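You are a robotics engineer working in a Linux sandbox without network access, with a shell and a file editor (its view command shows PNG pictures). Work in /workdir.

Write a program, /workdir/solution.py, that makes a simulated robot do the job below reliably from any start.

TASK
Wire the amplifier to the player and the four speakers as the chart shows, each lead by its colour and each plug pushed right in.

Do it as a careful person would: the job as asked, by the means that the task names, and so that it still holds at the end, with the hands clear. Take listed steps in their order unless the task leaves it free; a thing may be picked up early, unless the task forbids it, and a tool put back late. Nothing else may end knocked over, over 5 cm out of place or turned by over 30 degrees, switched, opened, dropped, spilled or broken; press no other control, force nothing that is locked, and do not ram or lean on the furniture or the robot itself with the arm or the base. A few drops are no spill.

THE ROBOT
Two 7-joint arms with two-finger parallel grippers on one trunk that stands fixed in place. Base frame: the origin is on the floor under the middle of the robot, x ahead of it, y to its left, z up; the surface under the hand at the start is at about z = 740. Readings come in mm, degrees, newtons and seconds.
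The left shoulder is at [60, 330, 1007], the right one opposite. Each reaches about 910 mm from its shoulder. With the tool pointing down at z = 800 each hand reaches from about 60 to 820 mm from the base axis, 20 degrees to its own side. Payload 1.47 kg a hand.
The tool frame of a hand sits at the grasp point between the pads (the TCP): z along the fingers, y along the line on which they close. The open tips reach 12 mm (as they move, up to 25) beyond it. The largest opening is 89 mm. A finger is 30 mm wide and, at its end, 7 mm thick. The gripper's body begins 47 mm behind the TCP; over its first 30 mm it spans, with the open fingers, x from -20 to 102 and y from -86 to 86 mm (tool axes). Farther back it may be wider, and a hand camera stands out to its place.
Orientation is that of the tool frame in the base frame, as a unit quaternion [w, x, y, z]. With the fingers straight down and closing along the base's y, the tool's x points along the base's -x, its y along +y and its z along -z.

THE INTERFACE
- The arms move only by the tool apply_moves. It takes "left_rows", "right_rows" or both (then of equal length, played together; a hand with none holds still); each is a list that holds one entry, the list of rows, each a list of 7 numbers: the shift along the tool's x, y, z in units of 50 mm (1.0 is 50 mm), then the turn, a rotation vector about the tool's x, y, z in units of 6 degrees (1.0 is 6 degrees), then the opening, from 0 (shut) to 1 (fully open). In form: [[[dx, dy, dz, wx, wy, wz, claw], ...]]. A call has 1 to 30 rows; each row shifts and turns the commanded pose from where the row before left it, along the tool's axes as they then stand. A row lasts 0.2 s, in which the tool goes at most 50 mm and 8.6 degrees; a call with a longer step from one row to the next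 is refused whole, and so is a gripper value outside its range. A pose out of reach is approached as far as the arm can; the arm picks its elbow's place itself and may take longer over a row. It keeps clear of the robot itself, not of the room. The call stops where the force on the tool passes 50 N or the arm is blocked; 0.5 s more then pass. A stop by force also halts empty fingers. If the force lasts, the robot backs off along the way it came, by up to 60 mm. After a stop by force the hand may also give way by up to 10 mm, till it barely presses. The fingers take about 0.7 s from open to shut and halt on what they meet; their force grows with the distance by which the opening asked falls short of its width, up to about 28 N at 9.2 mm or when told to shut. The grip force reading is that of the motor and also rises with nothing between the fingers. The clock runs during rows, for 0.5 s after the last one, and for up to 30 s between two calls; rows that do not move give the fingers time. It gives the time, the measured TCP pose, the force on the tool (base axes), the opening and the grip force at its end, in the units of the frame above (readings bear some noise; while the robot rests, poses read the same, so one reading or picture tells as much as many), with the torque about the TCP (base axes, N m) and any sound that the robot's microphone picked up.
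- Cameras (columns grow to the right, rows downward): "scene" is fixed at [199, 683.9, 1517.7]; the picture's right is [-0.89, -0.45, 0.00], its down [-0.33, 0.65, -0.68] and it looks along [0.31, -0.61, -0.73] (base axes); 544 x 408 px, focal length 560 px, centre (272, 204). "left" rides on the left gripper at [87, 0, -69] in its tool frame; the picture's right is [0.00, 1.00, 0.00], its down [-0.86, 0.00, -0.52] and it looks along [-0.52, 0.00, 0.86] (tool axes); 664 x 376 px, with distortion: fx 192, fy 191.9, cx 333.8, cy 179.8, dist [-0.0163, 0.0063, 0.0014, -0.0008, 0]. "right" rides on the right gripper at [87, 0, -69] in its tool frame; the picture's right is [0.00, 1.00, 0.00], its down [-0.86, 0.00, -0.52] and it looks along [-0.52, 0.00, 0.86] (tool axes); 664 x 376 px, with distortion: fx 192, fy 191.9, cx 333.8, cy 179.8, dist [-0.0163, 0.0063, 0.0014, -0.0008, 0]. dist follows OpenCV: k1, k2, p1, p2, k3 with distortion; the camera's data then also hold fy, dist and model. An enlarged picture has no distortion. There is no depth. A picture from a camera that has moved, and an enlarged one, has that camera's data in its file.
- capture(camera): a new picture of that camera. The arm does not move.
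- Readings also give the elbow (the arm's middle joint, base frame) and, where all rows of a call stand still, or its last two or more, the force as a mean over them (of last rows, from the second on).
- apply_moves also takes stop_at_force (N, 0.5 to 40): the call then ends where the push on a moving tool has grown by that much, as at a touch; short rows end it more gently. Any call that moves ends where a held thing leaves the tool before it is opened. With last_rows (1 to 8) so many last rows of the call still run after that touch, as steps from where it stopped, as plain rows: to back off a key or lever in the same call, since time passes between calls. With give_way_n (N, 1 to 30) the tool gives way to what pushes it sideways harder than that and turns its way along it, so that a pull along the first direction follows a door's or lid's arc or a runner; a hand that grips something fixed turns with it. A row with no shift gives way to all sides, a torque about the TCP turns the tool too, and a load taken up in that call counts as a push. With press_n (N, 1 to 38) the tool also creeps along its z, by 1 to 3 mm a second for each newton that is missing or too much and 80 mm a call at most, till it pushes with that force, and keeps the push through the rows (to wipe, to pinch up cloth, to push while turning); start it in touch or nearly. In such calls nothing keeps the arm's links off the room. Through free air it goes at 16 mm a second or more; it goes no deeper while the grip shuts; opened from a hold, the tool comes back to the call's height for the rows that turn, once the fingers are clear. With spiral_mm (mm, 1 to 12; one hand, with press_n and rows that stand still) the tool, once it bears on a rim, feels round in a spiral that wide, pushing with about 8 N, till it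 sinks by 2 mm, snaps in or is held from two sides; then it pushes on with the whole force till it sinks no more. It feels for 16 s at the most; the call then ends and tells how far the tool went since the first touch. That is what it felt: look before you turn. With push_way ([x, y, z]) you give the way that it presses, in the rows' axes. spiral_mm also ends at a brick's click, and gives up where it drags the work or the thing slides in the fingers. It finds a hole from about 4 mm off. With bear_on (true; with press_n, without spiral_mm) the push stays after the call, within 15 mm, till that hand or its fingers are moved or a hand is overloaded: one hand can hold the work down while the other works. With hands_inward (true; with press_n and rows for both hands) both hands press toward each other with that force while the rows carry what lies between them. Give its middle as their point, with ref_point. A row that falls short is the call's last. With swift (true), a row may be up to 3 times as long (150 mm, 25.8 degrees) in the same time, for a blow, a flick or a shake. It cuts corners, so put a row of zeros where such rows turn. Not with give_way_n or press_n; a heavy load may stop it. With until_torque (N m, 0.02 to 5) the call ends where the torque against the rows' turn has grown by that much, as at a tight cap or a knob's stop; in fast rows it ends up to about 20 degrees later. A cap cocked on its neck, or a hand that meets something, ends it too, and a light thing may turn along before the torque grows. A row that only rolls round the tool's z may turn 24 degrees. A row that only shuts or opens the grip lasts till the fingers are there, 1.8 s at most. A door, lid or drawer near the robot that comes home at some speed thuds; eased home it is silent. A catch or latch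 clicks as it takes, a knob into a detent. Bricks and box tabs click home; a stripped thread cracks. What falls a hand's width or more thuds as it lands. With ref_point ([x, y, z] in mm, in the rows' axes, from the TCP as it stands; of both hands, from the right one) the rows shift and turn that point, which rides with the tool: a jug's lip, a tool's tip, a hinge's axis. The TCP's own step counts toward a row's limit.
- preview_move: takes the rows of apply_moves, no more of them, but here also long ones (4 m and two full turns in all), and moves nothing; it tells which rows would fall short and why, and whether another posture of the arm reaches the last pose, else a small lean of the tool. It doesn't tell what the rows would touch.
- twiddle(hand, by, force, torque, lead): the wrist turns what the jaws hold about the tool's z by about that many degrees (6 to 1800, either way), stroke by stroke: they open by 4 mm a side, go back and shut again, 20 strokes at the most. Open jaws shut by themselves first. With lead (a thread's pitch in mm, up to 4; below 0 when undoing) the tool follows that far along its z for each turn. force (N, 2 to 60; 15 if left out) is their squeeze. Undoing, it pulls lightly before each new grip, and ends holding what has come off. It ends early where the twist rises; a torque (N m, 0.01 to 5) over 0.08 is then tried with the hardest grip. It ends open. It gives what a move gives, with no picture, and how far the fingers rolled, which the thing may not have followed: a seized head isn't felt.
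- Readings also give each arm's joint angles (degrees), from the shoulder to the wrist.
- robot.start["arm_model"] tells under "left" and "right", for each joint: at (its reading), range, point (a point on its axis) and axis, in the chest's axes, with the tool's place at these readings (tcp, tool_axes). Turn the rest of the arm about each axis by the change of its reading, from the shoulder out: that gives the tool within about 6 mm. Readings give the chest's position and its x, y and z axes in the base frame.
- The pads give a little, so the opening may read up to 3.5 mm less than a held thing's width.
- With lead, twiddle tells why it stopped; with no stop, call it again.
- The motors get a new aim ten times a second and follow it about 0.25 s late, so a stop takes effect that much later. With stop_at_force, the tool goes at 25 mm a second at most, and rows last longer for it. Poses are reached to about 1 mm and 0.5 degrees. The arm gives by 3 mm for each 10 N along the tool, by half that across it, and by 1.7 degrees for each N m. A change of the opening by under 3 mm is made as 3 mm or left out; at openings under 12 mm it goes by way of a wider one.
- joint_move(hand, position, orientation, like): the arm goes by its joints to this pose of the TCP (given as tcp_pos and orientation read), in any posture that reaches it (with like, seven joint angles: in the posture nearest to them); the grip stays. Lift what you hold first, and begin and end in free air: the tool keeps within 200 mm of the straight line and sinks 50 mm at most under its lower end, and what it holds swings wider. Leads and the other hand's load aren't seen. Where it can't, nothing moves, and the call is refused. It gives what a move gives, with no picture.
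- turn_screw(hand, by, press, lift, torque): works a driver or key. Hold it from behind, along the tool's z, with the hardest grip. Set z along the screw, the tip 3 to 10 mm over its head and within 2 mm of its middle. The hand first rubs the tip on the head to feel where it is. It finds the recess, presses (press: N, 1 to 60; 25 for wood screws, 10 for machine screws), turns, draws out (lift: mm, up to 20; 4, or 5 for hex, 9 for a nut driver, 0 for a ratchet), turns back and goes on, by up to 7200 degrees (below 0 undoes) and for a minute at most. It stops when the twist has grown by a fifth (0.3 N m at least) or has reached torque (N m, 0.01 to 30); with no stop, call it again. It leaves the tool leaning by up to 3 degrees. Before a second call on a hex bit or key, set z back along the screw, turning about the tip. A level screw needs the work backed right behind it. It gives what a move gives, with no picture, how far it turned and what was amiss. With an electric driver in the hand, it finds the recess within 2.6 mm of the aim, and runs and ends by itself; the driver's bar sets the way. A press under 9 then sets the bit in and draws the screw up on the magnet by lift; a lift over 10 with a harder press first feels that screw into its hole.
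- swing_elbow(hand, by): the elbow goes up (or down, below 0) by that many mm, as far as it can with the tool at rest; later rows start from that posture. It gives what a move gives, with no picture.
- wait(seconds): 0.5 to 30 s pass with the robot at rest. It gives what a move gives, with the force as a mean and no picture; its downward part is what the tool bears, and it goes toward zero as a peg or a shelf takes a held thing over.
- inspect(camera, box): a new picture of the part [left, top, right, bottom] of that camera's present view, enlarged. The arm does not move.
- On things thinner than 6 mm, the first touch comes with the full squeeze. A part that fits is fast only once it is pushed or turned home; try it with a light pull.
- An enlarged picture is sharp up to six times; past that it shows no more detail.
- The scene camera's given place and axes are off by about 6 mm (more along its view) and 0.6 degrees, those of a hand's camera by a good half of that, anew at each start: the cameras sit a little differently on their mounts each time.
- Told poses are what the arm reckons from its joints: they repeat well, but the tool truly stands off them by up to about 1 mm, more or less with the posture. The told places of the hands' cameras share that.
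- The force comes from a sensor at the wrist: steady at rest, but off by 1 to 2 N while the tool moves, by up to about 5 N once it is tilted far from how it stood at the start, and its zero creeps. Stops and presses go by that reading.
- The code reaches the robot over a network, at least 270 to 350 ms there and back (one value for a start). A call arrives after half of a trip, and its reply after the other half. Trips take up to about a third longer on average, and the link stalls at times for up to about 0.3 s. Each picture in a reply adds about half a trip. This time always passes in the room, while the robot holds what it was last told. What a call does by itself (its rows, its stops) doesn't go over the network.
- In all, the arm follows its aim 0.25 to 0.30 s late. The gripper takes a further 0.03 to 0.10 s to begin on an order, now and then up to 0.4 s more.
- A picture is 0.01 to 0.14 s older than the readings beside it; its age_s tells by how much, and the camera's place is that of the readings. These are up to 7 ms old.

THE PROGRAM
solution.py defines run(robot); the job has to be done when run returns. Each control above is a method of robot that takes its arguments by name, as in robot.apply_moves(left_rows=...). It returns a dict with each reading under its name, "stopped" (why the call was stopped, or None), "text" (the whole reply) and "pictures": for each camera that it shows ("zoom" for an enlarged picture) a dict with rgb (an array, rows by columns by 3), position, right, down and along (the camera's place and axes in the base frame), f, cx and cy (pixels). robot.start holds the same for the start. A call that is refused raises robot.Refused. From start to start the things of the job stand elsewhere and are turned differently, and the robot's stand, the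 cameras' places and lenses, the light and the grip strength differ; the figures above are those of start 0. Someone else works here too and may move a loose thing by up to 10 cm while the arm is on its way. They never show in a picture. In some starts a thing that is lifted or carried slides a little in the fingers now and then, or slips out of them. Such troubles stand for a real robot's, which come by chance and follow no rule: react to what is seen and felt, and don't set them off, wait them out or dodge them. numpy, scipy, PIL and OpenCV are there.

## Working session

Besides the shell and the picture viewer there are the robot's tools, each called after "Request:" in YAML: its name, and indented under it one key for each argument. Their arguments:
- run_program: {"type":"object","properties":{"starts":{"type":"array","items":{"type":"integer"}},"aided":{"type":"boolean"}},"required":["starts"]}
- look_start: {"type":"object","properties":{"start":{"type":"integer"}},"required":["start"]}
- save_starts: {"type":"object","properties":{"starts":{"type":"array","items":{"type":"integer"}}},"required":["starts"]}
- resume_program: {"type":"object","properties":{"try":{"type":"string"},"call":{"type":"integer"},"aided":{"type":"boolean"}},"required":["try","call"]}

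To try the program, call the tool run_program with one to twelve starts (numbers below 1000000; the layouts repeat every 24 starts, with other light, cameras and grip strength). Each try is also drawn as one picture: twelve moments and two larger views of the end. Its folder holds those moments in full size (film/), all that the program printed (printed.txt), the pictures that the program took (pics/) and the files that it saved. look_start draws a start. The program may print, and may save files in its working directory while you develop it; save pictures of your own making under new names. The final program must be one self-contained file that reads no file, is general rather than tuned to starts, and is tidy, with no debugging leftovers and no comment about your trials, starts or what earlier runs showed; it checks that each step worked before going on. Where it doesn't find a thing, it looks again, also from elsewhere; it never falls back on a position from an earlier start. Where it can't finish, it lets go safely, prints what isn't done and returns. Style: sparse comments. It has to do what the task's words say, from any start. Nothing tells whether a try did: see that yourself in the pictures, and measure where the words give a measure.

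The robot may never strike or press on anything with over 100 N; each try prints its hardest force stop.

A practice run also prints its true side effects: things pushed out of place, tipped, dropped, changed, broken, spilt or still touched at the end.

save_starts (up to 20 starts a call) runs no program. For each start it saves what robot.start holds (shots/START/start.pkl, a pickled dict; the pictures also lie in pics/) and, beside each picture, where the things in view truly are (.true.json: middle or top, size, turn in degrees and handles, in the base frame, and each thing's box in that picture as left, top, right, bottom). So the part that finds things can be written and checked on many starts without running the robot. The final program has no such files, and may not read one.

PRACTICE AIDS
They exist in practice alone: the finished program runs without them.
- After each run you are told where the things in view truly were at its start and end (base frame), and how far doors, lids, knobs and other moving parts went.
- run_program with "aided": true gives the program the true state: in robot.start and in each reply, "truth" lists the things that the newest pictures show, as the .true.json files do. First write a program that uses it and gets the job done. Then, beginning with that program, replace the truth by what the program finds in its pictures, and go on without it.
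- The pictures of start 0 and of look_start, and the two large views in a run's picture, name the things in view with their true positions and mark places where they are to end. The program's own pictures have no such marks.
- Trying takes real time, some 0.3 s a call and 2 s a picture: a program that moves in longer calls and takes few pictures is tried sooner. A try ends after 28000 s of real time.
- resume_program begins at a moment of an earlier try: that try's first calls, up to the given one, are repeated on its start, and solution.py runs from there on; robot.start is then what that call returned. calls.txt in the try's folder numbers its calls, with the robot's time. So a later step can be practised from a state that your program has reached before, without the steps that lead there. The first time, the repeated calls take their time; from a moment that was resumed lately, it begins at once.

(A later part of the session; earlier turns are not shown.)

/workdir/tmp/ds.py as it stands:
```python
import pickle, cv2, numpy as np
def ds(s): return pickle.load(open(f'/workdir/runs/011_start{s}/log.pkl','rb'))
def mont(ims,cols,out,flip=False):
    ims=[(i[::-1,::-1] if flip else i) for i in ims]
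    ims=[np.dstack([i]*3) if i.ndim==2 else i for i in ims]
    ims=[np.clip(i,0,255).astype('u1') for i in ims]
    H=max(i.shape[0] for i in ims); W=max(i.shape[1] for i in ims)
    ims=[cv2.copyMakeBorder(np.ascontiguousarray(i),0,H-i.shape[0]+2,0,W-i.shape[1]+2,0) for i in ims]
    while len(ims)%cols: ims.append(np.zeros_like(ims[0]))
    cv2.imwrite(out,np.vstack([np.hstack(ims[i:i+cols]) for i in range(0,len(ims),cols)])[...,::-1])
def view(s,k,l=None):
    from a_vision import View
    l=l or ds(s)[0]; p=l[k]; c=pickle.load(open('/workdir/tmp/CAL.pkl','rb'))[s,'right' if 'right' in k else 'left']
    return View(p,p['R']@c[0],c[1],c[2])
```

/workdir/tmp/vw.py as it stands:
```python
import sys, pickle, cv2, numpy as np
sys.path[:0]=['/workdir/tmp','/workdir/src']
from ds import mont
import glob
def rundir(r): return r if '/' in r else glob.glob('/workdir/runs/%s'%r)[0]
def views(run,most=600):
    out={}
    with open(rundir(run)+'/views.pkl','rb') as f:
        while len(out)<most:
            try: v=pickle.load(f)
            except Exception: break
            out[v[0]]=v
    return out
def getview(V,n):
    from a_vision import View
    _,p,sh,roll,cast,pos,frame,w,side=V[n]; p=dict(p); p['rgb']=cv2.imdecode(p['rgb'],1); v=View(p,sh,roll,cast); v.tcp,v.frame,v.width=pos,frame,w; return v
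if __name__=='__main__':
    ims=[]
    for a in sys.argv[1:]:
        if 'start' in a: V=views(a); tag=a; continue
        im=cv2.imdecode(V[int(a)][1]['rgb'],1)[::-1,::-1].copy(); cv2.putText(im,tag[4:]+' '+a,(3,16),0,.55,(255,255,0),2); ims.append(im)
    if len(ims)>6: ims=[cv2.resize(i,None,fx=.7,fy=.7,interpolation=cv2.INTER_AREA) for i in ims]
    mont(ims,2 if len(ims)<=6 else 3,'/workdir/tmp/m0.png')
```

Request:
run_program:
  starts: [16,17,18,19,20,21,22,23,31,35,25,28]

```text
start 16: the program ran to its end; ended at 1184 s after 542 calls; force stops 0; side effects: none; picture: runs/024_start16/film.png
truly, at the start (base frame, mm): white audio lead middle [323.0, 331.0, 743.0]; white jack plug middle [351.0, 235.0, 746.0], turned -174.0 degrees; white jack plug middle [315.0, 232.0, 746.0], turned 6.0 degrees; red audio lead middle [374.0, -107.0, 743.0]; red jack plug middle [424.0, -20.0, 746.0], turned -20.0 degrees; red jack plug middle [390.0, -8.0, 746.0], turned 161.0 degrees; green audio lead middle [298.0, 225.0, 743.0]; green jack plug middle [308.0, 125.0, 746.0], turned 156.0 degrees; green jack plug middle [275.0, 140.0, 746.0], turned -169.0 degrees; blue audio lead middle [383.0, 185.0, 743.0]; blue jack plug middle [431.0, 105.0, 746.0], turned -147.0 degrees; blue jack plug middle [401.0, 86.0, 746.0], turned 33.0 degrees; yellow audio lead middle [313.0, -101.0, 742.0]; yellow jack plug middle [348.0, 6.0, 746.0], turned -13.0 degrees; yellow jack plug middle [314.0, 12.0, 746.0], turned 171.0 degrees; purple audio lead middle [250.0, -82.0, 742.0]
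truly, at the end (base frame, mm): white audio lead middle [403.0, 60.0, 767.0]; white jack plug middle [474.0, -39.0, 785.0], turned -91.0 degrees; white jack plug middle [474.0, 169.0, 785.0], turned -90.0 degrees; red audio lead middle [397.0, 21.0, 764.0]; red jack plug middle [474.0, -83.0, 785.0], turned -77.0 degrees; red jack plug middle [474.0, 127.0, 785.0], turned -89.0 degrees; green audio lead middle [393.0, 334.0, 768.0]; green jack plug middle [474.0, 427.0, 785.0], turned -91.0 degrees; green jack plug middle [474.0, 253.0, 785.0], turned -92.0 degrees; blue audio lead middle [386.0, 283.0, 765.0]; blue jack plug middle [474.0, 333.0, 785.0], turned -98.0 degrees; blue jack plug middle [474.0, 211.0, 785.0], turned -91.0 degrees; yellow audio lead middle [394.0, -49.0, 764.0]; yellow jack plug middle [474.0, -181.0, 785.0], turned -89.0 degrees; yellow jack plug middle [474.0, 85.0, 785.0], turned -89.0 degrees; purple audio lead middle [391.0, -116.0, 765.0]

start 17: the program ran to its end; ended at 1250 s after 571 calls; force stops 0; side effects: none; picture: runs/024_start17/film.png
truly, at the start (base frame, mm): white audio lead middle [435.0, 261.0, 743.0]; white jack plug middle [441.0, 161.0, 746.0], turned -2.0 degrees; white jack plug middle [408.0, 167.0, 746.0], turned 172.0 degrees; red audio lead middle [507.0, -52.0, 743.0]; red jack plug middle [532.0, 45.0, 746.0], turned -5.0 degrees; red jack plug middle [497.0, 48.0, 746.0], turned 176.0 degrees; green audio lead middle [380.0, 206.0, 743.0]; green jack plug middle [370.0, 109.0, 746.0], turned -27.0 degrees; green jack plug middle [335.0, 117.0, 746.0], turned 162.0 degrees; blue audio lead middle [522.0, 236.0, 743.0]; blue jack plug middle [519.0, 137.0, 746.0],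 turned 169.0 degrees; blue jack plug middle [484.0, 145.0, 746.0], turned 169.0 degrees; yellow audio lead middle [441.0, -123.0, 742.0]; yellow jack plug middle [458.0, -11.0, 746.0], turned 1.0 degrees; yellow jack plug middle [422.0, -12.0, 746.0], turned -178.0 degrees; purple audio lead middle [311.0, -121.0, 741.0]
truly, at the end (base frame, mm): white audio lead middle [494.0, 67.0, 772.0]; white jack plug middle [574.0, 167.0, 785.0], turned -103.0 degrees; white jack plug middle [574.0, -35.0, 785.0], turned -91.0 degrees; red audio lead middle [498.0, 26.0, 767.0]; red jack plug middle [574.0, 125.0, 785.0], turned -91.0 degrees; red jack plug middle [574.0, -78.0, 785.0], turned -90.0 degrees; green audio lead middle [488.0, 337.0, 770.0]; green jack plug middle [574.0, 419.0, 785.0], turned -98.0 degrees; green jack plug middle [574.0, 251.0, 785.0], turned -92.0 degrees; blue audio lead middle [484.0, 269.0, 764.0]; blue jack plug middle [574.0, 327.0, 785.0], turned -97.0 degrees; blue jack plug middle [574.0, 209.0, 785.0], turned -91.0 degrees; yellow audio lead middle [523.0, -54.0, 776.0]; yellow jack plug middle [574.0, -182.0, 785.0], turned 88.0 degrees; yellow jack plug middle [574.0, 83.0, 785.0], turned 88.0 degrees; purple audio lead middle [491.0, -117.0, 765.0]

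start 18: the program ran to its end; ended at 1357 s after 600 calls; force stops 0; side effects: none; picture: runs/024_start18/film.png
truly, at the start (base frame, mm): white audio lead middle [428.0, 261.0, 743.0]; white jack plug middle [442.0, 162.0, 746.0], turned 178.0 degrees; white jack plug middle [406.0, 164.0, 746.0], turned 178.0 degrees; red audio lead middle [495.0, -73.0, 743.0]; red jack plug middle [529.0, 22.0, 746.0], turned -10.0 degrees; red jack plug middle [494.0, 27.0, 746.0], turned 171.0 degrees; green audio lead middle [368.0, 228.0, 743.0]; green jack plug middle [373.0, 130.0, 746.0], turned 172.0 degrees; green jack plug middle [337.0, 135.0, 746.0], turned 172.0 degrees; blue audio lead middle [514.0, 299.0, 743.0]; blue jack plug middle [537.0, 204.0, 746.0], turned -176.0 degrees; blue jack plug middle [501.0, 202.0, 746.0], turned -176.0 degrees; yellow audio lead middle [434.0, -91.0, 742.0]; yellow jack plug middle [445.0, 21.0, 746.0], turned 3.0 degrees; yellow jack plug middle [409.0, 19.0, 746.0], turned -176.0 degrees; purple audio lead middle [330.0, -122.0, 742.0]
truly, at the end (base frame, mm): white audio lead middle [514.0, 80.0, 780.0]; white jack plug middle [574.0, 162.0, 785.0], turned -91.0 degrees; white jack plug middle [574.0, -50.0, 785.0], turned -93.0 degrees; red audio lead middle [498.0, 9.0, 767.0]; red jack plug middle [573.0, -95.0, 785.0], turned -85.0 degrees; red jack plug middle [574.0, 120.0, 785.0], turned -90.0 degrees; green audio lead middle [490.0, 336.0, 772.0]; green jack plug middle [574.0, 426.0, 785.0], turned -93.0 degrees; green jack plug middle [574.0, 246.0, 785.0], turned -91.0 degrees; blue audio lead middle [515.0, 217.0, 775.0]; blue jack plug middle [574.0, 204.0, 785.0], turned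 -91.0 degrees; blue jack plug middle [574.0, 310.0, 785.0], turned -89.0 degrees; yellow audio lead middle [492.0, -54.0, 766.0]; yellow jack plug middle [574.0, -183.0, 785.0], turned -90.0 degrees; yellow jack plug middle [574.0, 77.0, 785.0], turned -89.0 degrees; purple audio lead middle [490.0, -124.0, 768.0]

start 19: the program ran to its end; ended at 1277 s after 576 calls; force stops 0; side effects: none; picture: runs/024_start19/film.png
truly, at the start (base frame, mm): white audio lead middle [433.0, 240.0, 743.0]; white jack plug middle [453.0, 142.0, 746.0], turned -179.0 degrees; white jack plug middle [417.0, 142.0, 746.0], turned -179.0 degrees; red audio lead middle [533.0, -60.0, 743.0]; red jack plug middle [529.0, 42.0, 746.0], turned 30.0 degrees; red jack plug middle [498.0, 24.0, 746.0], turned -150.0 degrees; green audio lead middle [320.0, 242.0, 743.0]; green jack plug middle [369.0, 156.0, 746.0], turned -161.0 degrees; green jack plug middle [335.0, 144.0, 746.0], turned -161.0 degrees; blue audio lead middle [536.0, 306.0, 743.0]; blue jack plug middle [539.0, 207.0, 746.0], turned 173.0 degrees; blue jack plug middle [504.0, 213.0, 746.0], turned 173.0 degrees; yellow audio lead middle [420.0, -149.0, 745.0]; yellow jack plug middle [441.0, -41.0, 746.0], turned -3.0 degrees; yellow jack plug middle [412.0, -37.0, 746.0], turned -6.0 degrees; purple audio lead middle [406.0, -54.0, 742.0]
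truly, at the end (base frame, mm): white audio lead middle [497.0, 62.0, 774.0]; white jack plug middle [574.0, 169.0, 785.0], turned -94.0 degrees; white jack plug middle [574.0, -46.0, 785.0], turned -91.0 degrees; red audio lead middle [510.0, 17.0, 769.0]; red jack plug middle [574.0, 127.0, 785.0], turned -89.0 degrees; red jack plug middle [574.0, -90.0, 785.0], turned -90.0 degrees; green audio lead middle [491.0, 341.0, 765.0]; green jack plug middle [574.0, 425.0, 785.0], turned -94.0 degrees; green jack plug middle [574.0, 254.0, 785.0], turned -92.0 degrees; blue audio lead middle [493.0, 273.0, 768.0]; blue jack plug middle [574.0, 212.0, 785.0], turned -91.0 degrees; blue jack plug middle [574.0, 335.0, 785.0], turned -90.0 degrees; yellow audio lead middle [496.0, -50.0, 768.0]; yellow jack plug middle [574.0, 85.0, 785.0], turned 91.0 degrees; yellow jack plug middle [574.0, -184.0, 785.0], turned -92.0 degrees; purple audio lead middle [491.0, -116.0, 767.0]

start 20: the program ran to its end; ended at 1283 s after 575 calls; force stops 0; side effects: none; picture: runs/024_start20/film.png
truly, at the start (base frame, mm): white audio lead middle [336.0, 309.0, 743.0]; white jack plug middle [388.0, 224.0, 746.0], turned -159.0 degrees; white jack plug middle [354.0, 211.0, 746.0], turned -159.0 degrees; red audio lead middle [455.0, -45.0, 743.0]; red jack plug middle [471.0, 54.0, 746.0], turned 1.0 degrees; red jack plug middle [435.0, 54.0, 746.0], turned -178.0 degrees; green audio lead middle [304.0, 206.0, 743.0]; green jack plug middle [341.0, 115.0, 746.0], turned -168.0 degrees; green jack plug middle [305.0, 108.0, 746.0], turned -168.0 degrees; blue audio lead middle [463.0, 272.0, 743.0]; blue jack plug middle [474.0, 174.0, 746.0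], turned 177.0 degrees; blue jack plug middle [438.0, 177.0, 746.0], turned 177.0 degrees; yellow audio lead middle [380.0, -124.0, 742.0]; yellow jack plug middle [398.0, -13.0, 746.0], turned -1.0 degrees; yellow jack plug middle [362.0, -13.0, 746.0], turned -179.0 degrees; purple audio lead middle [267.0, -141.0, 742.0]
truly, at the end (base frame, mm): white audio lead middle [448.0, 59.0, 777.0]; white jack plug middle [524.0, 164.0, 785.0], turned 91.0 degrees; white jack plug middle [524.0, -26.0, 785.0], turned 90.0 degrees; red audio lead middle [444.0, 20.0, 769.0]; red jack plug middle [524.0, -70.0, 785.0], turned -76.0 degrees; red jack plug middle [524.0, 122.0, 785.0], turned -90.0 degrees; green audio lead middle [440.0, 336.0, 769.0]; green jack plug middle [524.0, 421.0, 785.0], turned -92.0 degrees; green jack plug middle [524.0, 248.0, 785.0], turned -91.0 degrees; blue audio lead middle [434.0, 262.0, 764.0]; blue jack plug middle [524.0, 319.0, 785.0], turned 91.0 degrees; blue jack plug middle [524.0, 206.0, 785.0], turned -91.0 degrees; yellow audio lead middle [436.0, -44.0, 769.0]; yellow jack plug middle [524.0, -167.0, 785.0], turned -90.0 degrees; yellow jack plug middle [524.0, 80.0, 785.0], turned -89.0 degrees; purple audio lead middle [436.0, -116.0, 770.0]

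start 21: the program ran to its end; ended at 1741 s after 786 calls; force stops 0; side effects: none; picture: runs/024_start21/film.png
truly, at the start (base frame, mm): white audio lead middle [357.0, 192.0, 743.0]; white jack plug middle [348.0, 92.0, 746.0], turned 161.0 degrees; white jack plug middle [314.0, 103.0, 746.0], turned 162.0 degrees; red audio lead middle [396.0, -64.0, 743.0]; red jack plug middle [424.0, 33.0, 746.0], turned -6.0 degrees; red jack plug middle [388.0, 36.0, 746.0], turned 175.0 degrees; green audio lead middle [272.0, 323.0, 743.0]; green jack plug middle [271.0, 224.0, 746.0], turned 169.0 degrees; green jack plug middle [235.0, 232.0, 746.0], turned 169.0 degrees; blue audio lead middle [441.0, 334.0, 743.0]; blue jack plug middle [430.0, 234.0, 746.0], turned 157.0 degrees; blue jack plug middle [397.0, 248.0, 746.0], turned -24.0 degrees; yellow audio lead middle [336.0, -100.0, 742.0]; yellow jack plug middle [350.0, 12.0, 746.0], turned 1.0 degrees; yellow jack plug middle [314.0, 11.0, 746.0], turned 2.0 degrees; purple audio lead middle [283.0, -144.0, 742.0]
truly, at the end (base frame, mm): white audio lead middle [394.0, 56.0, 772.0]; white jack plug middle [474.0, 157.0, 785.0], turned -94.0 degrees; white jack plug middle [474.0, -47.0, 785.0], turned -92.0 degrees; red audio lead middle [396.0, 9.0, 767.0]; red jack plug middle [474.0, -91.0, 785.0], turned 89.0 degrees; red jack plug middle [474.0, 115.0, 785.0], turned -90.0 degrees; green audio lead middle [393.0, 337.0, 767.0]; green jack plug middle [474.0, 431.0, 785.0], turned -92.0 degrees; green jack plug middle [472.0, 241.0, 786.0], turned -86.0 degrees; blue audio lead middle [465.0, 286.0, 796.0]; blue jack plug middle [473.0, 330.0, 785.0], turned -90.0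 degrees; blue jack plug middle [474.0, 200.0, 785.0], turned -91.0 degrees; yellow audio lead middle [392.0, -59.0, 770.0]; yellow jack plug middle [474.0, -186.0, 785.0], turned -90.0 degrees; yellow jack plug middle [474.0, 73.0, 785.0], turned -90.0 degrees; purple audio lead middle [385.0, -121.0, 770.0]

start 22: the program ran to its end; ended at 1523 s after 661 calls; force stops 0; side effects: none; picture: runs/024_start22/film.png
truly, at the start (base frame, mm): white audio lead middle [431.0, 200.0, 743.0]; white jack plug middle [449.0, 102.0, 746.0], turned 180.0 degrees; white jack plug middle [413.0, 102.0, 746.0], turned 180.0 degrees; red audio lead middle [532.0, -151.0, 743.0]; red jack plug middle [530.0, -51.0, 746.0], turned 11.0 degrees; red jack plug middle [495.0, -58.0, 746.0], turned -168.0 degrees; green audio lead middle [351.0, 301.0, 743.0]; green jack plug middle [363.0, 203.0, 746.0], turned 176.0 degrees; green jack plug middle [327.0, 206.0, 746.0], turned 176.0 degrees; blue audio lead middle [542.0, 171.0, 743.0]; blue jack plug middle [532.0, 71.0, 746.0], turned 158.0 degrees; blue jack plug middle [498.0, 85.0, 746.0], turned -23.0 degrees; yellow audio lead middle [395.0, -3.0, 742.0]; yellow jack plug middle [369.0, 107.0, 746.0], turned 22.0 degrees; yellow jack plug middle [336.0, 93.0, 746.0], turned -157.0 degrees; purple audio lead middle [392.0, -220.0, 742.0]
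truly, at the end (base frame, mm): white audio lead middle [497.0, 61.0, 776.0]; white jack plug middle [574.0, 168.0, 785.0], turned 94.0 degrees; white jack plug middle [573.0, -47.0, 785.0], turned -90.0 degrees; red audio lead middle [508.0, 17.0, 770.0]; red jack plug middle [574.0, 126.0, 785.0], turned -89.0 degrees; red jack plug middle [574.0, -90.0, 785.0], turned -90.0 degrees; green audio lead middle [488.0, 340.0, 776.0]; green jack plug middle [574.0, 425.0, 785.0], turned -95.0 degrees; green jack plug middle [574.0, 252.0, 785.0], turned -91.0 degrees; blue audio lead middle [487.0, 272.0, 766.0]; blue jack plug middle [574.0, 336.0, 785.0], turned -90.0 degrees; blue jack plug middle [574.0, 210.0, 785.0], turned -90.0 degrees; yellow audio lead middle [509.0, -54.0, 762.0]; yellow jack plug middle [574.0, -180.0, 785.0], turned 90.0 degrees; yellow jack plug middle [574.0, 84.0, 785.0], turned -89.0 degrees; purple audio lead middle [491.0, -116.0, 766.0]

start 23: the program ran to its end; ended at 1202 s after 554 calls; force stops 0; side effects: none; picture: runs/024_start23/film.png
truly, at the start (base frame, mm): white audio lead middle [439.0, 260.0, 743.0]; white jack plug middle [447.0, 161.0, 746.0], turned 175.0 degrees; white jack plug middle [411.0, 165.0, 746.0], turned 174.0 degrees; red audio lead middle [498.0, -103.0, 743.0]; red jack plug middle [529.0, -8.0, 746.0], turned -8.0 degrees; red jack plug middle [493.0, -3.0, 746.0], turned 172.0 degrees; green audio lead middle [377.0, 274.0, 743.0]; green jack plug middle [367.0, 175.0, 746.0], turned 164.0 degrees; green jack plug middle [333.0, 186.0, 746.0], turned 164.0 degrees; blue audio lead middle [506.0, 180.0, 743.0]; blue jack plug middle [543.0, 89.0, 746.0], turned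 -167.0 degrees; blue jack plug middle [508.0, 82.0, 746.0], turned -167.0 degrees; yellow audio lead middle [458.0, -24.0, 742.0]; yellow jack plug middle [464.0, 90.0, 746.0], turned 18.0 degrees; yellow jack plug middle [430.0, 79.0, 746.0], turned -162.0 degrees; purple audio lead middle [361.0, -171.0, 742.0]
truly, at the end (base frame, mm): white audio lead middle [497.0, 58.0, 767.0]; white jack plug middle [574.0, 160.0, 785.0], turned -93.0 degrees; white jack plug middle [574.0, -46.0, 785.0], turned -91.0 degrees; red audio lead middle [546.0, -11.0, 783.0]; red jack plug middle [574.0, 118.0, 785.0], turned -89.0 degrees; red jack plug middle [574.0, -90.0, 785.0], turned -89.0 degrees; green audio lead middle [487.0, 331.0, 778.0]; green jack plug middle [573.0, 417.0, 785.0], turned -95.0 degrees; green jack plug middle [574.0, 244.0, 785.0], turned -91.0 degrees; blue audio lead middle [488.0, 261.0, 769.0]; blue jack plug middle [574.0, 324.0, 785.0], turned -89.0 degrees; blue jack plug middle [574.0, 202.0, 785.0], turned -91.0 degrees; yellow audio lead middle [496.0, -55.0, 758.0]; yellow jack plug middle [574.0, -180.0, 785.0], turned -86.0 degrees; yellow jack plug middle [574.0, 76.0, 785.0], turned 55.0 degrees; purple audio lead middle [488.0, -120.0, 764.0]

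start 31: the program ran to its end; ended at 1755 s after 791 calls; force stops 0; side effects: none; picture: runs/024_start31/film.png
truly, at the start (base frame, mm): white audio lead middle [395.0, 231.0, 743.0]; white jack plug middle [396.0, 132.0, 746.0], turned 170.0 degrees; white jack plug middle [360.0, 138.0, 746.0], turned 170.0 degrees; red audio lead middle [488.0, -75.0, 743.0]; red jack plug middle [504.0, 24.0, 746.0], turned 1.0 degrees; red jack plug middle [468.0, 23.0, 746.0], turned -179.0 degrees; green audio lead middle [321.0, 275.0, 743.0]; green jack plug middle [317.0, 177.0, 746.0], turned 167.0 degrees; green jack plug middle [282.0, 185.0, 746.0], turned 167.0 degrees; blue audio lead middle [448.0, 300.0, 755.0]; blue jack plug middle [496.0, 255.0, 746.0], turned -163.0 degrees; blue jack plug middle [461.0, 245.0, 746.0], turned 17.0 degrees; yellow audio lead middle [450.0, 12.0, 742.0]; yellow jack plug middle [489.0, 115.0, 746.0], turned 21.0 degrees; yellow jack plug middle [456.0, 102.0, 746.0], turned -159.0 degrees; purple audio lead middle [322.0, -55.0, 742.0]
truly, at the end (base frame, mm): white audio lead middle [446.0, 57.0, 770.0]; white jack plug middle [524.0, 159.0, 785.0], turned -90.0 degrees; white jack plug middle [524.0, -47.0, 785.0], turned -90.0 degrees; red audio lead middle [456.0, -2.0, 768.0]; red jack plug middle [524.0, -91.0, 785.0], turned 89.0 degrees; red jack plug middle [524.0, 117.0, 785.0], turned -89.0 degrees; green audio lead middle [440.0, 333.0, 773.0]; green jack plug middle [524.0, 422.0, 785.0], turned -93.0 degrees; green jack plug middle [524.0, 244.0, 785.0], turned -91.0 degrees; blue audio lead middle [473.0, 265.0, 776.0]; blue jack plug middle [524.0, 333.0, 785.0], turned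 -91.0 degrees; blue jack plug middle [524.0, 202.0, 785.0], turned 92.0 degrees; yellow audio lead middle [451.0, -44.0, 768.0]; yellow jack plug middle [524.0, -181.0, 785.0], turned 88.0 degrees; yellow jack plug middle [524.0, 75.0, 785.0], turned -86.0 degrees; purple audio lead middle [435.0, -118.0, 765.0]

start 35: the program ran to its end; ended at 1297 s after 573 calls; force stops 0; side effects: none; picture: runs/024_start35/film.png
truly, at the start (base frame, mm): white audio lead middle [451.0, 398.0, 743.0]; white jack plug middle [442.0, 299.0, 746.0], turned -112.0 degrees; white jack plug middle [407.0, 308.0, 746.0], turned 164.0 degrees; red audio lead middle [478.0, 59.0, 747.0]; red jack plug middle [520.0, 149.0, 746.0], turned -16.0 degrees; red jack plug middle [485.0, 159.0, 746.0], turned 167.0 degrees; green audio lead middle [446.0, 287.0, 743.0]; green jack plug middle [415.0, 194.0, 746.0], turned 151.0 degrees; green jack plug middle [384.0, 211.0, 746.0], turned 151.0 degrees; blue audio lead middle [526.0, 358.0, 743.0]; blue jack plug middle [527.0, 258.0, 746.0], turned 159.0 degrees; blue jack plug middle [494.0, 271.0, 746.0], turned -21.0 degrees; yellow audio lead middle [469.0, -46.0, 742.0]; yellow jack plug middle [456.0, 65.0, 746.0], turned 16.0 degrees; yellow jack plug middle [421.0, 55.0, 746.0], turned -163.0 degrees; purple audio lead middle [367.0, -43.0, 742.0]
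truly, at the end (base frame, mm): white audio lead middle [552.0, 133.0, 817.0]; white jack plug middle [574.0, 256.0, 785.0], turned 90.0 degrees; white jack plug middle [574.0, 61.0, 785.0], turned -90.0 degrees; red audio lead middle [492.0, 115.0, 766.0]; red jack plug middle [574.0, 18.0, 785.0], turned -15.0 degrees; red jack plug middle [574.0, 214.0, 785.0], turned -89.0 degrees; green audio lead middle [534.0, 428.0, 783.0]; green jack plug middle [574.0, 519.0, 785.0], turned -107.0 degrees; green jack plug middle [574.0, 340.0, 785.0], turned 88.0 degrees; blue audio lead middle [486.0, 362.0, 769.0]; blue jack plug middle [574.0, 420.0, 785.0], turned 91.0 degrees; blue jack plug middle [574.0, 298.0, 785.0], turned -90.0 degrees; yellow audio lead middle [489.0, 47.0, 764.0]; yellow jack plug middle [574.0, -79.0, 785.0], turned 86.0 degrees; yellow jack plug middle [574.0, 172.0, 785.0], turned -89.0 degrees; purple audio lead middle [490.0, -27.0, 766.0]

start 25: the program ran to its end; ended at 2201 s after 1076 calls; force stops 0; side effects: none; picture: runs/024_start25/film.png
truly, at the start (base frame, mm): white audio lead middle [308.0, 300.0, 744.0]; white jack plug middle [351.0, 212.0, 746.0], turned 16.0 degrees; white jack plug middle [325.0, 201.0, 746.0], turned -4.0 degrees; red audio lead middle [423.0, -34.0, 743.0]; red jack plug middle [437.0, 65.0, 746.0], turned 2.0 degrees; red jack plug middle [401.0, 64.0, 746.0], turned -177.0 degrees; green audio lead middle [309.0, 220.0, 743.0]; green jack plug middle [340.0, 128.0, 746.0], turned 6.0 degrees; green jack plug middle [305.0, 121.0, 746.0], turned 11.0 degrees; blue audio lead middle [430.0, 242.0, 743.0]; blue jack plug middle [434.0, 144.0, 746.0], turned 173.0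 degrees; blue jack plug middle [399.0, 149.0, 746.0], turned 173.0 degrees; yellow audio lead middle [304.0, -76.0, 745.0]; yellow jack plug middle [359.0, 27.0, 746.0], turned 159.0 degrees; yellow jack plug middle [328.0, 28.0, 746.0], turned 159.0 degrees; purple audio lead middle [266.0, -16.0, 742.0]
truly, at the end (base frame, mm): white audio lead middle [392.0, 66.0, 774.0]; white jack plug middle [474.0, 153.0, 785.0], turned -90.0 degrees; white jack plug middle [474.0, -32.0, 785.0], turned -90.0 degrees; red audio lead middle [419.0, -11.0, 788.0]; red jack plug middle [474.0, 111.0, 785.0], turned 91.0 degrees; red jack plug middle [474.0, -76.0, 785.0], turned -96.0 degrees; green audio lead middle [395.0, 340.0, 771.0]; green jack plug middle [474.0, 427.0, 785.0], turned 101.0 degrees; green jack plug middle [474.0, 237.0, 785.0], turned -91.0 degrees; blue audio lead middle [386.0, 263.0, 764.0]; blue jack plug middle [474.0, 329.0, 785.0], turned -91.0 degrees; blue jack plug middle [474.0, 195.0, 785.0], turned -91.0 degrees; yellow audio lead middle [391.0, -47.0, 765.0]; yellow jack plug middle [474.0, -174.0, 785.0], turned 89.0 degrees; yellow jack plug middle [474.0, 69.0, 785.0], turned 89.0 degrees; purple audio lead middle [398.0, -124.0, 766.0]

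start 28: the program ran to its end; ended at 1653 s after 776 calls; force stops 0; side effects: none; picture: runs/024_start28/film.png
truly, at the start (base frame, mm): white audio lead middle [458.0, 347.0, 743.0]; white jack plug middle [443.0, 247.0, 746.0], turned 146.0 degrees; white jack plug middle [413.0, 267.0, 746.0], turned 147.0 degrees; red audio lead middle [487.0, -136.0, 743.0]; red jack plug middle [519.0, -41.0, 746.0], turned -9.0 degrees; red jack plug middle [484.0, -36.0, 746.0], turned 172.0 degrees; green audio lead middle [393.0, 297.0, 743.0]; green jack plug middle [382.0, 198.0, 746.0], turned 161.0 degrees; green jack plug middle [348.0, 210.0, 746.0], turned 160.0 degrees; blue audio lead middle [525.0, 179.0, 743.0]; blue jack plug middle [522.0, 80.0, 746.0], turned 169.0 degrees; blue jack plug middle [487.0, 88.0, 746.0], turned 169.0 degrees; yellow audio lead middle [391.0, 7.0, 742.0]; yellow jack plug middle [421.0, 115.0, 746.0], turned -7.0 degrees; yellow jack plug middle [386.0, 119.0, 746.0], turned 174.0 degrees; purple audio lead middle [417.0, -89.0, 743.0]
truly, at the end (base frame, mm): white audio lead middle [508.0, 56.0, 769.0]; white jack plug middle [574.0, -47.0, 785.0], turned -92.0 degrees; white jack plug middle [574.0, 151.0, 785.0], turned -89.0 degrees; red audio lead middle [495.0, 9.0, 764.0]; red jack plug middle [574.0, -91.0, 785.0], turned 82.0 degrees; red jack plug middle [574.0, 109.0, 785.0], turned -89.0 degrees; green audio lead middle [490.0, 326.0, 774.0]; green jack plug middle [574.0, 417.0, 785.0], turned -95.0 degrees; green jack plug middle [574.0, 235.0, 785.0], turned -91.0 degrees; blue audio lead middle [486.0, 266.0, 767.0]; blue jack plug middle [574.0, 329.0, 785.0], turned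 91.0 degrees; blue jack plug middle [573.0, 193.0, 785.0], turned -90.0 degrees; yellow audio lead middle [497.0, -48.0, 767.0]; yellow jack plug middle [574.0, -173.0, 785.0], turned 84.0 degrees; yellow jack plug middle [574.0, 67.0, 785.0], turned -90.0 degrees; purple audio lead middle [521.0, -99.0, 782.0]
```

```bash
cd /workdir; python tmp/sm.py '024_*' | cut -c1-230
```

```text
== 024_start16
   cal0.68 cal0.55 push:AMP push:FL push:RL push:PLA push:FR push:RR
  [651] white S v71 ((352.0,154.6,747.5),100.5,-5.8,1.00) g0.28 l (100.6,0,16,0,18) (direct) z0.14 h22.4/11.2 LAY0.73 push:PLA
  [1076] purple S v116 ((232.6,2.49,746.6),109.2,-3.2,0.84) g0.00 l (108.6,0,12,0,23) (direct) z0.00 h20.7/11.2 s-2.40 d8.2 d10.1 d16.2 R(T,0.40)............ END [1184] 12
   attempts 15 lay 3
== 024_start17
   cal0.71 cal0.67 push:AMP push:FL push:RL push:FR
  [364] red S v39 ((448.3,55.7,745.0),97.2,1.69,0.79) g0.00 l (96.9,0,12,0,23) (direct) z0.00 h21.7/11.2 s-4.0 LAY0.48 !!the plug has shifted in the fingers(v40) R(F,None)
  [1138] purple S v131 ((340.5,-2.13,744.5),100.0,3.0,0.73) g0.06 l (99.7,0,12,0,23) (direct) z0.00 h20.6/11.2 s-2.60 d9.9 d14.8 R(T,0.00)............ END [1249] 12
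   attempts 17 lay 5
== 024_start18
   cal0.66 cal0.65 slid:RR push:AMP push:FL push:RL push:PLA push:FR push:RR
  [692] white S v73 ((442.5,164.4,745.4),-91.1,-3.5,0.84) g0.28 l (269.1,0,12,0,23) (direct) z0.00 h20.9/12.0 s2.60 LAY1.40 !!the plug has shifted in the fingers(v74) R(F,None) R(F,None)
  [908] white S v99 ((411.0,103.2,746.0),-46.3,-2.69,0.81) g0.05 r (-46.3,0,12,0,23) (direct) z0.00 h20.5/11.5 s0.40 d8.3 d10.5 d16.8 R(T,0.60) push:RL
  [1239] purple S v135 ((321.5,-11.4,744.6),110.8,-4.0,0.81) g0.08 l (111.6,0,12,0,23) (direct) z0.00 h21.4/11.2 s-2.20 d8.4 d12.6 d16.9 R(T,-0.40)............ END [1356] 12
   attempts 16 lay 4
== 024_start19
   cal0.59 cal0.54 push:AMP push:RL push:PLA push:FR push:RR
  [491] red S v52 ((452.5,37.0,747.4),107.8,-3.1,0.78) g0.00 l (106.8,0,12,0,23) (direct) z0.00 h20.5/11.3 s-1.60 d1.74 SPIRAL6.9 d8.7 d17.4 R(T,None) !!the red plug did not stay in(v54) R(F,0.00)
  [1171] purple S v132 ((368.8,-32.2,745.6),91.1,2.41,0.79) g0.06 l (90.4,0,12,0,23) (direct) z0.00 h20.6/11.7 s-0.40 d9.5 d15.0 R(T,0.40)............ END [1276] 12
   attempts 17 lay 5
== 024_start20
   cal0.48 cal0.60 push:AMP push:FL push:RL push:PLA push:FR push:RR
  [162] blue S v9 ((473.6,174.7,748.4),-93.9,-2.17,0.84) g0.84 l (266.1,9,12,0,18) (direct) z0.00 h21.0/11.6 s-1.80 d2.10 SPIRAL8.0 d12.3 R(T,0.40)
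  [247] blue S v17 ((431.6,195.4,746.8),-62.3,1.36,0.78) g0.23 l (297.7,0,12,0,23) (direct) z0.00 h20.4/11.2 s-2.80 d-2.28 SPIRAL10.9 R(T,0.20)
  [636] white SSSSSSS v69 ((397.0,184.7,760.0),-0.10,-3.6,0.51) g0.01 l (-0.10,0,12,0,23) (direct) z0.01 h20.7/11.2 s-3.2 d-2.26 SPIRAL7.4 d12.0 R(T,0.00)
  [719] white S v77 ((508.5,189.7,745.0),43.8,1.08,0.88) g5.9 l (43.6,0,39,0,23) (crowded) z4.24 TUG0.84/105.0 pull(-0.41,(300.9,207.0,742.0))
  [782] white S v85 ((464.6,151.6,745.4),-24.3,-1.91,1.00) g2.86 l (-24.3,0,3,0,18) () z1.43 !!a finger landed on something(v85) R(F,None)
  [1172] purple S v132 ((289.0,-20.1,745.1),96.7,-2.06,0.80) g0.00 l (96.4,0,12,0,23) (direct) z0.00 h20.6/11.2 s-1.60 d10.1 d15.2 R(T,0.20)............ END [1283] 12
   attempts 16 lay 2
== 024_start21
   cal0.05 cal0.64 cal0.47 slid:RR push:AMP push:FL push:RL push:PLA push:RR
  [399] blue S v36 ((315.9,255.0,747.4),-73.6,-2.50,0.74) g0.34 l (286.7,0,8,0,23) (direct) z0.00 h19.7/11.2 s0.20 d1.75 SPIRAL6.5 d13.1 d15.5 R(T,0.40)
  [527] blue S v50 ((367.4,263.0,745.8),41.3,-5.3,0.75) g1.80 l (42.5,0,8,0,23) (direct,crowded) z0.83 <left the tool> h22.4/11.6 LAY0.40 <left the tool>
  [574] blue S v56 ((339.4,281.2,751.1),-16.1,-9.1,0.36) g2.78 l (343.9,0,16,0,23) (direct,crowded) z1.82 !!the fingers closed to 5.2 mm(v56) R(F,None)
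  [635] blue SS v66 ((340.6,265.4,746.6),-12.5,-2.28,0.62) g2.73 l (346.4,0,-30,0,23) () z0.23 !!the fingers closed to 0.0 mm(v66) R(F,None)
  [696] blue S TUGinf/None !!no free stretch of the blue cable shows(v73) R(F,None)
  [776] blue S v88 ((352.2,284.3,747.4),-33.2,-11.0,0.47) g2.87 l (326.8,0,16,0,23) (direct,crowded) z1.91 !!the fingers closed to 4.8 mm(v88) R(F,None)
  [837] blue S v97 ((333.8,269.3,746.0),-37.0,0.28,0.65) g2.66 l (322.6,0,16,0,23) (direct,crowded) z1.19 h22.9/11.2 s2.60 d6.4 d9.7 d17.2 <CAUGHT(455.4,330.6,854.0)(-0.30,-1.60,-1.20)> R(T,-0.40)
  [1450] green S v168 ((262.3,266.5,746.2),-116.5,-1.39,0.70) g0.19 l (243.8,0,12,0,23) (direct) z0.00 h20.6/11.2 s0.80 d8.2 d10.0 d14.0 R(F,2.00) R(T,1.60)
  [1629] purple S v185 ((246.5,-82.4,744.9),93.2,-1.06,0.81) g0.00 l (93.1,0,12,0,23) (direct) z0.00 h20.4/11.6 s-0.00 d9.3 d10.8 d17.3 R(T,0.20)............ END [1740] 12
   attempts 24 lay 8
== 024_start22
   cal0.69 cal0.53 push:AMP push:FL push:RL push:RR
  [1397] purple S v155 ((408.4,-133.8,746.3),74.9,-4.3,0.75) g0.11 l (75.9,0,12,0,23) (direct) z0.00 h21.9/11.5 s-0.60 d11.1 d15.3 R(T,0.20)............ END [1522] 12
   attempts 19 lay 7
== 024_start23
   cal0.66 cal0.30 push:AMP push:FL push:RL
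  [1087] purple S v128 ((343.2,-56.3,746.3),95.3,-3.7,0.81) g0.07 l (95.8,0,12,0,23) (direct) z0.00 h21.4/11.5 s-3.0 d8.9 d14.6 R(T,0.20)............ END [1201] 12
   attempts 17 lay 5
== 024_start25
   cal0.64 cal0.26 push:AMP push:FL push:RL push:PLA push:FR push:RR
  [500] red S v51 ((398.2,103.4,745.3),65.0,-6.1,0.75) g0.00 l (65.8,0,12,0,23) (direct) z0.00 h21.2/11.2 s-2.00 d1.89 SPIRAL9.1 d14.8 R(T,-0.20)
  [622] yellow S v65 ((403.8,9.7,747.2),49.0,-3.7,0.81) g0.08 r (50.0,0,12,0,23) (direct) z0.00 h21.2/12.0 LAY0.53 !!the right hand was held up(v65) push:PLA R(F,None) R(F,None)
  [702] yellow S v76 ((426.6,-81.4,747.4),33.6,-6.9,0.78) g3.0 r (31.3,0,16,0,23) (direct,crowded) z2.08 h23.0/11.2 LAY0.65 !!the right hand was held up(v76) R(F,None) R(F,None)
  [810] yellow S v94 ((449.5,73.2,782.8),-5.8,12.6,0.44) !!the yellow plug does not show as a loose one(v94) R(F,None)
  [837] yellow S v103 ((455.8,-93.7,745.5),4.8,-4.9,0.73) g4.1 r (3.6,0,12,0,23) (direct,crowded) z3.21 TUG1.47/70.0 pull(-0.90,(283.0,-150.2,742.0))
  [899] yellow S v111 ((455.6,-93.9,745.5),4.6,-4.8,0.74) g4.2 r (4.1,0,39,-5.5,18) () z2.33 !!the right hand was held up(v111) R(F,None)
  [933] yellow S v120 ((456.1,-93.6,745.7),2.55,-3.4,0.79) g3.9 r (2.90,0,12,0,23) (direct,crowded) z3.04 h22.1/11.2 LAY0.67 !!the right hand was held up(v120) R(F,None)
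  [974] yellow S v129 ((456.8,-94.4,745.1),0.52,-4.2,0.80) g4.1 r (0.61,0,12,0,23) (direct,crowded) z2.72 h22.0/11.2 LAY0.67 !!the right hand was held up(v129) push:PLA R(F,None)
  [1032] yellow S v139 ((457.1,-94.8,745.2),2.33,-1.35,0.61) g1.64 r (1.69,0,16,0,23) (direct) z0.57 h20.5/11.2 LAY0.67 !!the right hand was held up(v139) push:PLA R(F,None)
  [1100] yellow S v149 ((414.9,-98.2,746.3),-4.8,-6.4,0.76) g3.9 r (-3.5,0,3,0,23) (crowded) z1.62 h22.4/11.6 LAY0.54 !!the right hand was held up(v149) R(F,None)
  [1149] yellow S v158 ((416.4,-99.3,746.6),-9.1,-4.6,0.73) g3.4 r (-8.3,0,16,0,23) (direct) z1.81 h20.2/11.6 LAY0.56 !!the right hand was held up(v158) push:PLA R(F,None)
  [1218] yellow S v168 ((418.3,-100.8,746.9),-12.7,-5.6,0.74) g5.1 r (-12.3,0,12,0,23) (direct,crowded) z2.24 h23.2/11.6 LAY0.56 <CAUGHT(412.3,-93.4,821.9)(0.10,-0.10,-3.0)> <CAUGHT(414.3,-95.7,836.4)(0.40,0.10,-2.80)> <CAUGHT(422
  [1478] white S v200 ((323.2,82.0,745.1),-89.8,-1.84,0.85) g2.50 r (-90.6,0,8,0,23) (direct) z2.43 !!a finger landed on something(v200) R(F,None)
  [1710] green S v231 ((325.1,238.4,744.7),-93.0,0.89,0.68) g1.61 l (267.7,0,-8,0,23) () z0.08 !!a finger landed on something(v231) R(F,None)
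  [1755] green S v240 ((325.2,238.6,744.8),-92.7,0.19,0.67) g1.61 l (267.8,0,-8,0,23) () z0.08 h20.7/11.2 LAY0.45 <out of reach>
  [1867] purple SSSSSS v259 ((331.5,-17.2,743.1),-60.2,8.1,0.24) !!the purple plug does not show as a loose one(v259) R(F,None) R(F,None)
  [2092] purple S v289 ((261.0,-79.6,744.3),166.5,-2.31,0.77) g0.00 l (166.7,0,12,0,23) (direct) z0.00 h20.6/11.2 s0.20 d12.5 d15.6 R(T,0.00)............ END [2200] 12
   attempts 34 lay 16
== 024_start28
   cal0.32 cal0.52 slid:FL push:AMP push:FL push:FR push:RR
  [233] blue S v19 ((484.9,125.4,747.4),-89.0,-1.85,0.82) g0.23 l (270.5,0,12,0,23) (direct) z0.00 h20.5/11.3 s-1.80 d0.20 SPIRAL12.7 R(T,0.60)
  [592] white S v65 ((419.3,251.1,745.3),-120.0,1.86,0.65) g2.66 l (240.4,0,-30,5.5,18) () z0.55 !!a finger landed on something(v65) R(F,None) R(F,None)
  [832] white S v95 ((441.2,75.2,746.5),94.5,-5.9,0.97) g0.09 l (95.0,0,8,0,23) (direct) z0.02 !!a finger landed on something(v95) R(F,None)
  [876] white S v104 ((442.2,74.7,745.9),94.8,-7.9,0.99) g0.13 l (95.2,0,8,0,23) (direct) z0.06 !!a finger landed on something(v104) R(F,None)
  [916] white S TUG2.22/105.0 pull(-0.69,(319.6,-97.2,742.0)) !!a finger landed on something(v112) R(F,None)
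  [1189] purple SSSS v155 ((439.2,-14.9,741.8),-82.3,-3.0,0.34) !!the purple plug does not show as a loose one(v155) R(F,None) R(F,None)
  [1427] purple S v187 ((415.3,-12.8,744.0),16.9,1.05,0.75) g0.00 r (17.2,0,12,0,23) (direct) z0.00 h20.7/11.3 s-2.00 d1.50 SPIRAL14.4 R(T,0.00)
  [1494] purple S v195 ((429.4,-239.9,747.2),-165.4,-8.2,0.76) g0.20 r (-166.2,0,12,0,23) (direct) z0.00 h20.8/11.9 s1.20 d6.0 d8.5 d12.2 R(F,3.8) R(T,0.00) push:RR R(T,None)............ END [1652] 12
   attempts 23 lay 6
== 024_start31
   cal0.59 cal0.24 cal0.50 slid:FL push:AMP push:FL push:RL push:RR
  [474] blue S v51 ((404.0,301.9,746.9),69.0,-7.4,0.80) g0.21 l (68.6,0,12,0,23) (direct) z0.20 h22.5/12.0 s-1.40 d2.98 SPIRAL9.3 d14.3 d17.4 R(T,0.00)
  [545] red S v59 ((503.4,23.4,745.0),91.5,-0.76,0.74) g4.0 l (91.5,0,29,0,23) () z2.53 TUG2.27/190.0 pull(-0.14,(291.8,-181.2,742.0))
  [839] yellow S v95 ((408.7,67.9,745.9),116.6,-2.11,0.79) g2.77 r (-242.9,0,-30,-5.5,18) () z0.35 h19.3/3.3 LAY1.65 <CAUGHT(473.1,23.8,840.7)(0.10,1.10,-0.10)>
  [1037] yellow S v115 ((496.1,-1.87,745.2),-3.0,-0.22,0.82) g0.00 r (-2.58,0,12,0,23) (direct) z0.00 h20.2/11.1 s-2.60 d1.53 SPIRAL10.9 d14.7 R(T,-0.20)
  [1649] purple S v183 ((304.8,16.3,745.7),101.8,-2.41,0.82) g0.00 l (102.5,0,12,0,23) (direct) z0.00 h20.2/11.1 s-2.40 d11.8 d15.1 R(T,0.20)............ END [1755] 12
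   attempts 25 lay 12
== 024_start35
   cal0.48 cal0.48 push:AMP push:FL push:RL push:PLA push:RR
  [691] white SSSSSSS v81 ((360.3,295.7,756.5),-4.0,10.5,0.65) g0.12 l (-4.0,0,8,0,23) (direct) z0.05 h20.3/11.2 s-0.40 d0.65 SPIRAL7.3 d7.3 d14.0 R(T,-0.20)
  [792] white S v89 ((399.4,286.2,745.5),22.5,-2.62,0.79) g0.13 l (22.8,0,16,0,23) (direct) z0.04 !!a finger landed on something(v89) R(F,None)
  [882] white S v104 ((363.4,258.2,746.3),75.0,-1.77,1.02) g0.03 l (75.3,0,12,0,23) (direct) z0.00 h20.5/11.5 s-1.20 d7.6 d9.6 d14.1 <CAUGHT(560.9,63.7,820.3)(-0.90,2.60,-1.00)> <CAUGHT(555.4,79.7,846.3)(-0.80,0.70,-1.50)> R(T,0.0
  [1182] purple S v136 ((346.9,54.1,746.6),96.2,-2.49,0.80) g0.00 l (96.7,0,12,0,23) (direct) z0.00 h20.8/11.2 s-0.80 d10.9 d14.8 R(T,0.00)............ END [1296] 12
   attempts 17 lay 4
```

```bash
cd /workdir; cat > tmp/lg.sh <<'E'
#!/bin/bash
# lg.sh run t0 t1
awk -v a=$2 -v b=$3 '{ if (match($0,/^    [lr] t[0-9]+/)) t=substr($2,2)+0; if (t>=a && t<=b) print }' /workdir/runs/$1/log.txt | grep -v "^    row" | sed "s/ j[-0-9,]* / /; s/ aim([^)]*)//; s/'stop_at_force'/saf/; s/, 'push_way': \[-1, 0, 0\]//; s/the force on the tool changed by as much as was asked.*/FORCE/" | cut -c1-${4:-230}
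E
chmod +x tmp/lg.sh; tmp/lg.sh 024_start21 1484 1530 330; grep "gap green" runs/024_start21/log.txt | cut -c1-120; python tmp/vw.py 024_start21 169 170 171
```

```text
    l t1486 n33 yaw360/0/0 at(412.8,245.2,834.9) F(-0.50,0.90,-0.50) T(-0.12,-0.08,0.00) w11.2 {saf: 3.5} 
    l t1487 n33 yaw360/0/0 at(427.4,240.7,835.0) F(-0.70,0.90,-0.60) T(-0.11,-0.09,0.00) w11.2 {saf: 3.5} 
    l t1488 n1 yaw366/0/0 at(427.1,242.2,834.5) F(-0.30,1.10,-0.60) T(-0.15,-0.03,0.00) w11.2  
    l t1491 n7 yaw360/0/0 at(435.3,241.8,805.6) F(-0.50,0.90,-0.40) T(-0.10,-0.08,0.01) w11.2 {saf: 3.5} 
    view 169
[1490] sight (-2.02,-0.72,0.00) 0.49 slip 0.80 0.66
    l t1493 n2 yaw360/0/0 at(442.1,240.7,805.6) F(-0.70,1.00,-0.90) T(-0.11,-0.09,0.00) w11.2  
    l t1496 n10 yaw360/0/0 at(454.7,241.4,805.0) F(-9.1,2.30,1.90) T(-0.12,0.03,0.05) w11.2 {'press_n': 10} 
[1495] depth 8.2
    l t1498 n9 yaw360/-0/-0 at(456.7,241.5,804.6) F(-19.9,1.10,1.30) T(-0.09,0.30,0.01) w11.2 {'press_n': 20, 'give_way_n': 1.5, 'ref_point': [-11.651150066968157, 0.0, 20.648400727125434]} 
[1498] depth 10.0 -1.15
    l t1501 n9 yaw360/-1/0 at(459.9,241.7,804.3) F(-24.4,0.90,-1.30) T(-0.10,0.44,-0.01) w11.2 {'press_n': 26, 'give_way_n': 1.5, 'ref_point': [-11.651150066968157, 0.0, 20.648400727125434]} 
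[1500] depth 14.0 1.03
    l t1503 n6 yaw359/1/-0 at(459.1,241.6,803.8) F(0.80,0.60,-6.1) T(-0.14,0.11,-0.01) w11.2 {'press_n': 1, 'give_way_n': 1} 
    l t1505 n1 yaw360/4/0 at(459.2,242.0,803.9) F(-0.20,2.90,-0.40) T(-0.11,-0.11,0.03) w24.0  
    l t1509 n15 yaw360/4/0 at(458.0,241.6,877.8) F(-0.60,0.90,-0.90) T(-0.13,-0.10,-0.01) w24.0 {saf: 2.5} 
    l t1510 n1 yaw360/4/0 at(458.1,241.7,878.1) F(-0.70,0.90,-0.80) T(-0.12,-0.11,0.00) w88.4  
    view 170
[1510] gap green 2.00 0.63 1.00 ring (-0.08,0.30,0.00) 0.51
[1510] RESULT green (AMPLIFIER,105.0) False 2.00
    l t1512 n1 yaw360/0/0 at(439.1,241.2,878.1) F(-0.60,1.10,-0.70) T(-0.16,-0.10,0.00) w22.4  
    l t1516 n15 yaw360/0/0 at(439.4,240.8,806.2) F(-0.70,0.80,-0.60) T(-0.11,-0.11,0.00) w22.4 {saf: 6} 
    l t1518 n1 yaw360/0/0 at(439.2,240.9,806.2) F(-0.50,1.00,-0.70) T(-0.12,-0.07,-0.01) w6.0  
    l t1520 n9 yaw360/0/0 at(439.7,241.5,805.2) F(-16.5,0.50,-0.50) T(-0.13,0.32,-0.01) w6.0 {'press_n': 18, 'give_way_n': 1.5, 'ref_point': [0, 0, 21]} 
    l t1523 n9 yaw360/-1/-0 at(443.1,241.3,805.1) F(-28.5,0.50,1.60) T(-0.12,0.48,-0.01) w6.4 {'press_n': 28, 'give_way_n': 1.5, 'ref_point': [0, 0, 21]} ['heard: snap']
    l t1525 n6 yaw360/-2/-0 at(442.7,240.9,806.5) F(-3.9,2.30,-0.70) T(-0.15,-0.05,0.05) w6.4 {'press_n': 1, 'give_way_n': 1} 
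    l t1527 n1 yaw360/-1/-0 at(442.9,240.4,807.4) F(-0.20,1.50,-0.40) T(-0.16,-0.05,0.01) w24.0  
[1434] gap green 0.40 0.52 1.00 ring (-0.42,0.62,0.00) 0.53
[1510] gap green 2.00 0.63 1.00 ring (-0.08,0.30,0.00) 0.51
[1532] gap green 1.60 0.57 1.00 ring (0.31,0.10,0.00) 0.51
[1725] gap green 1.60 0.68 1.00 ring (-1.18,0.45,0.00) 0.53
[1737] gap green 0.00 0.47 1.00 ring (-0.57,1.58,0.00) 0.48
```

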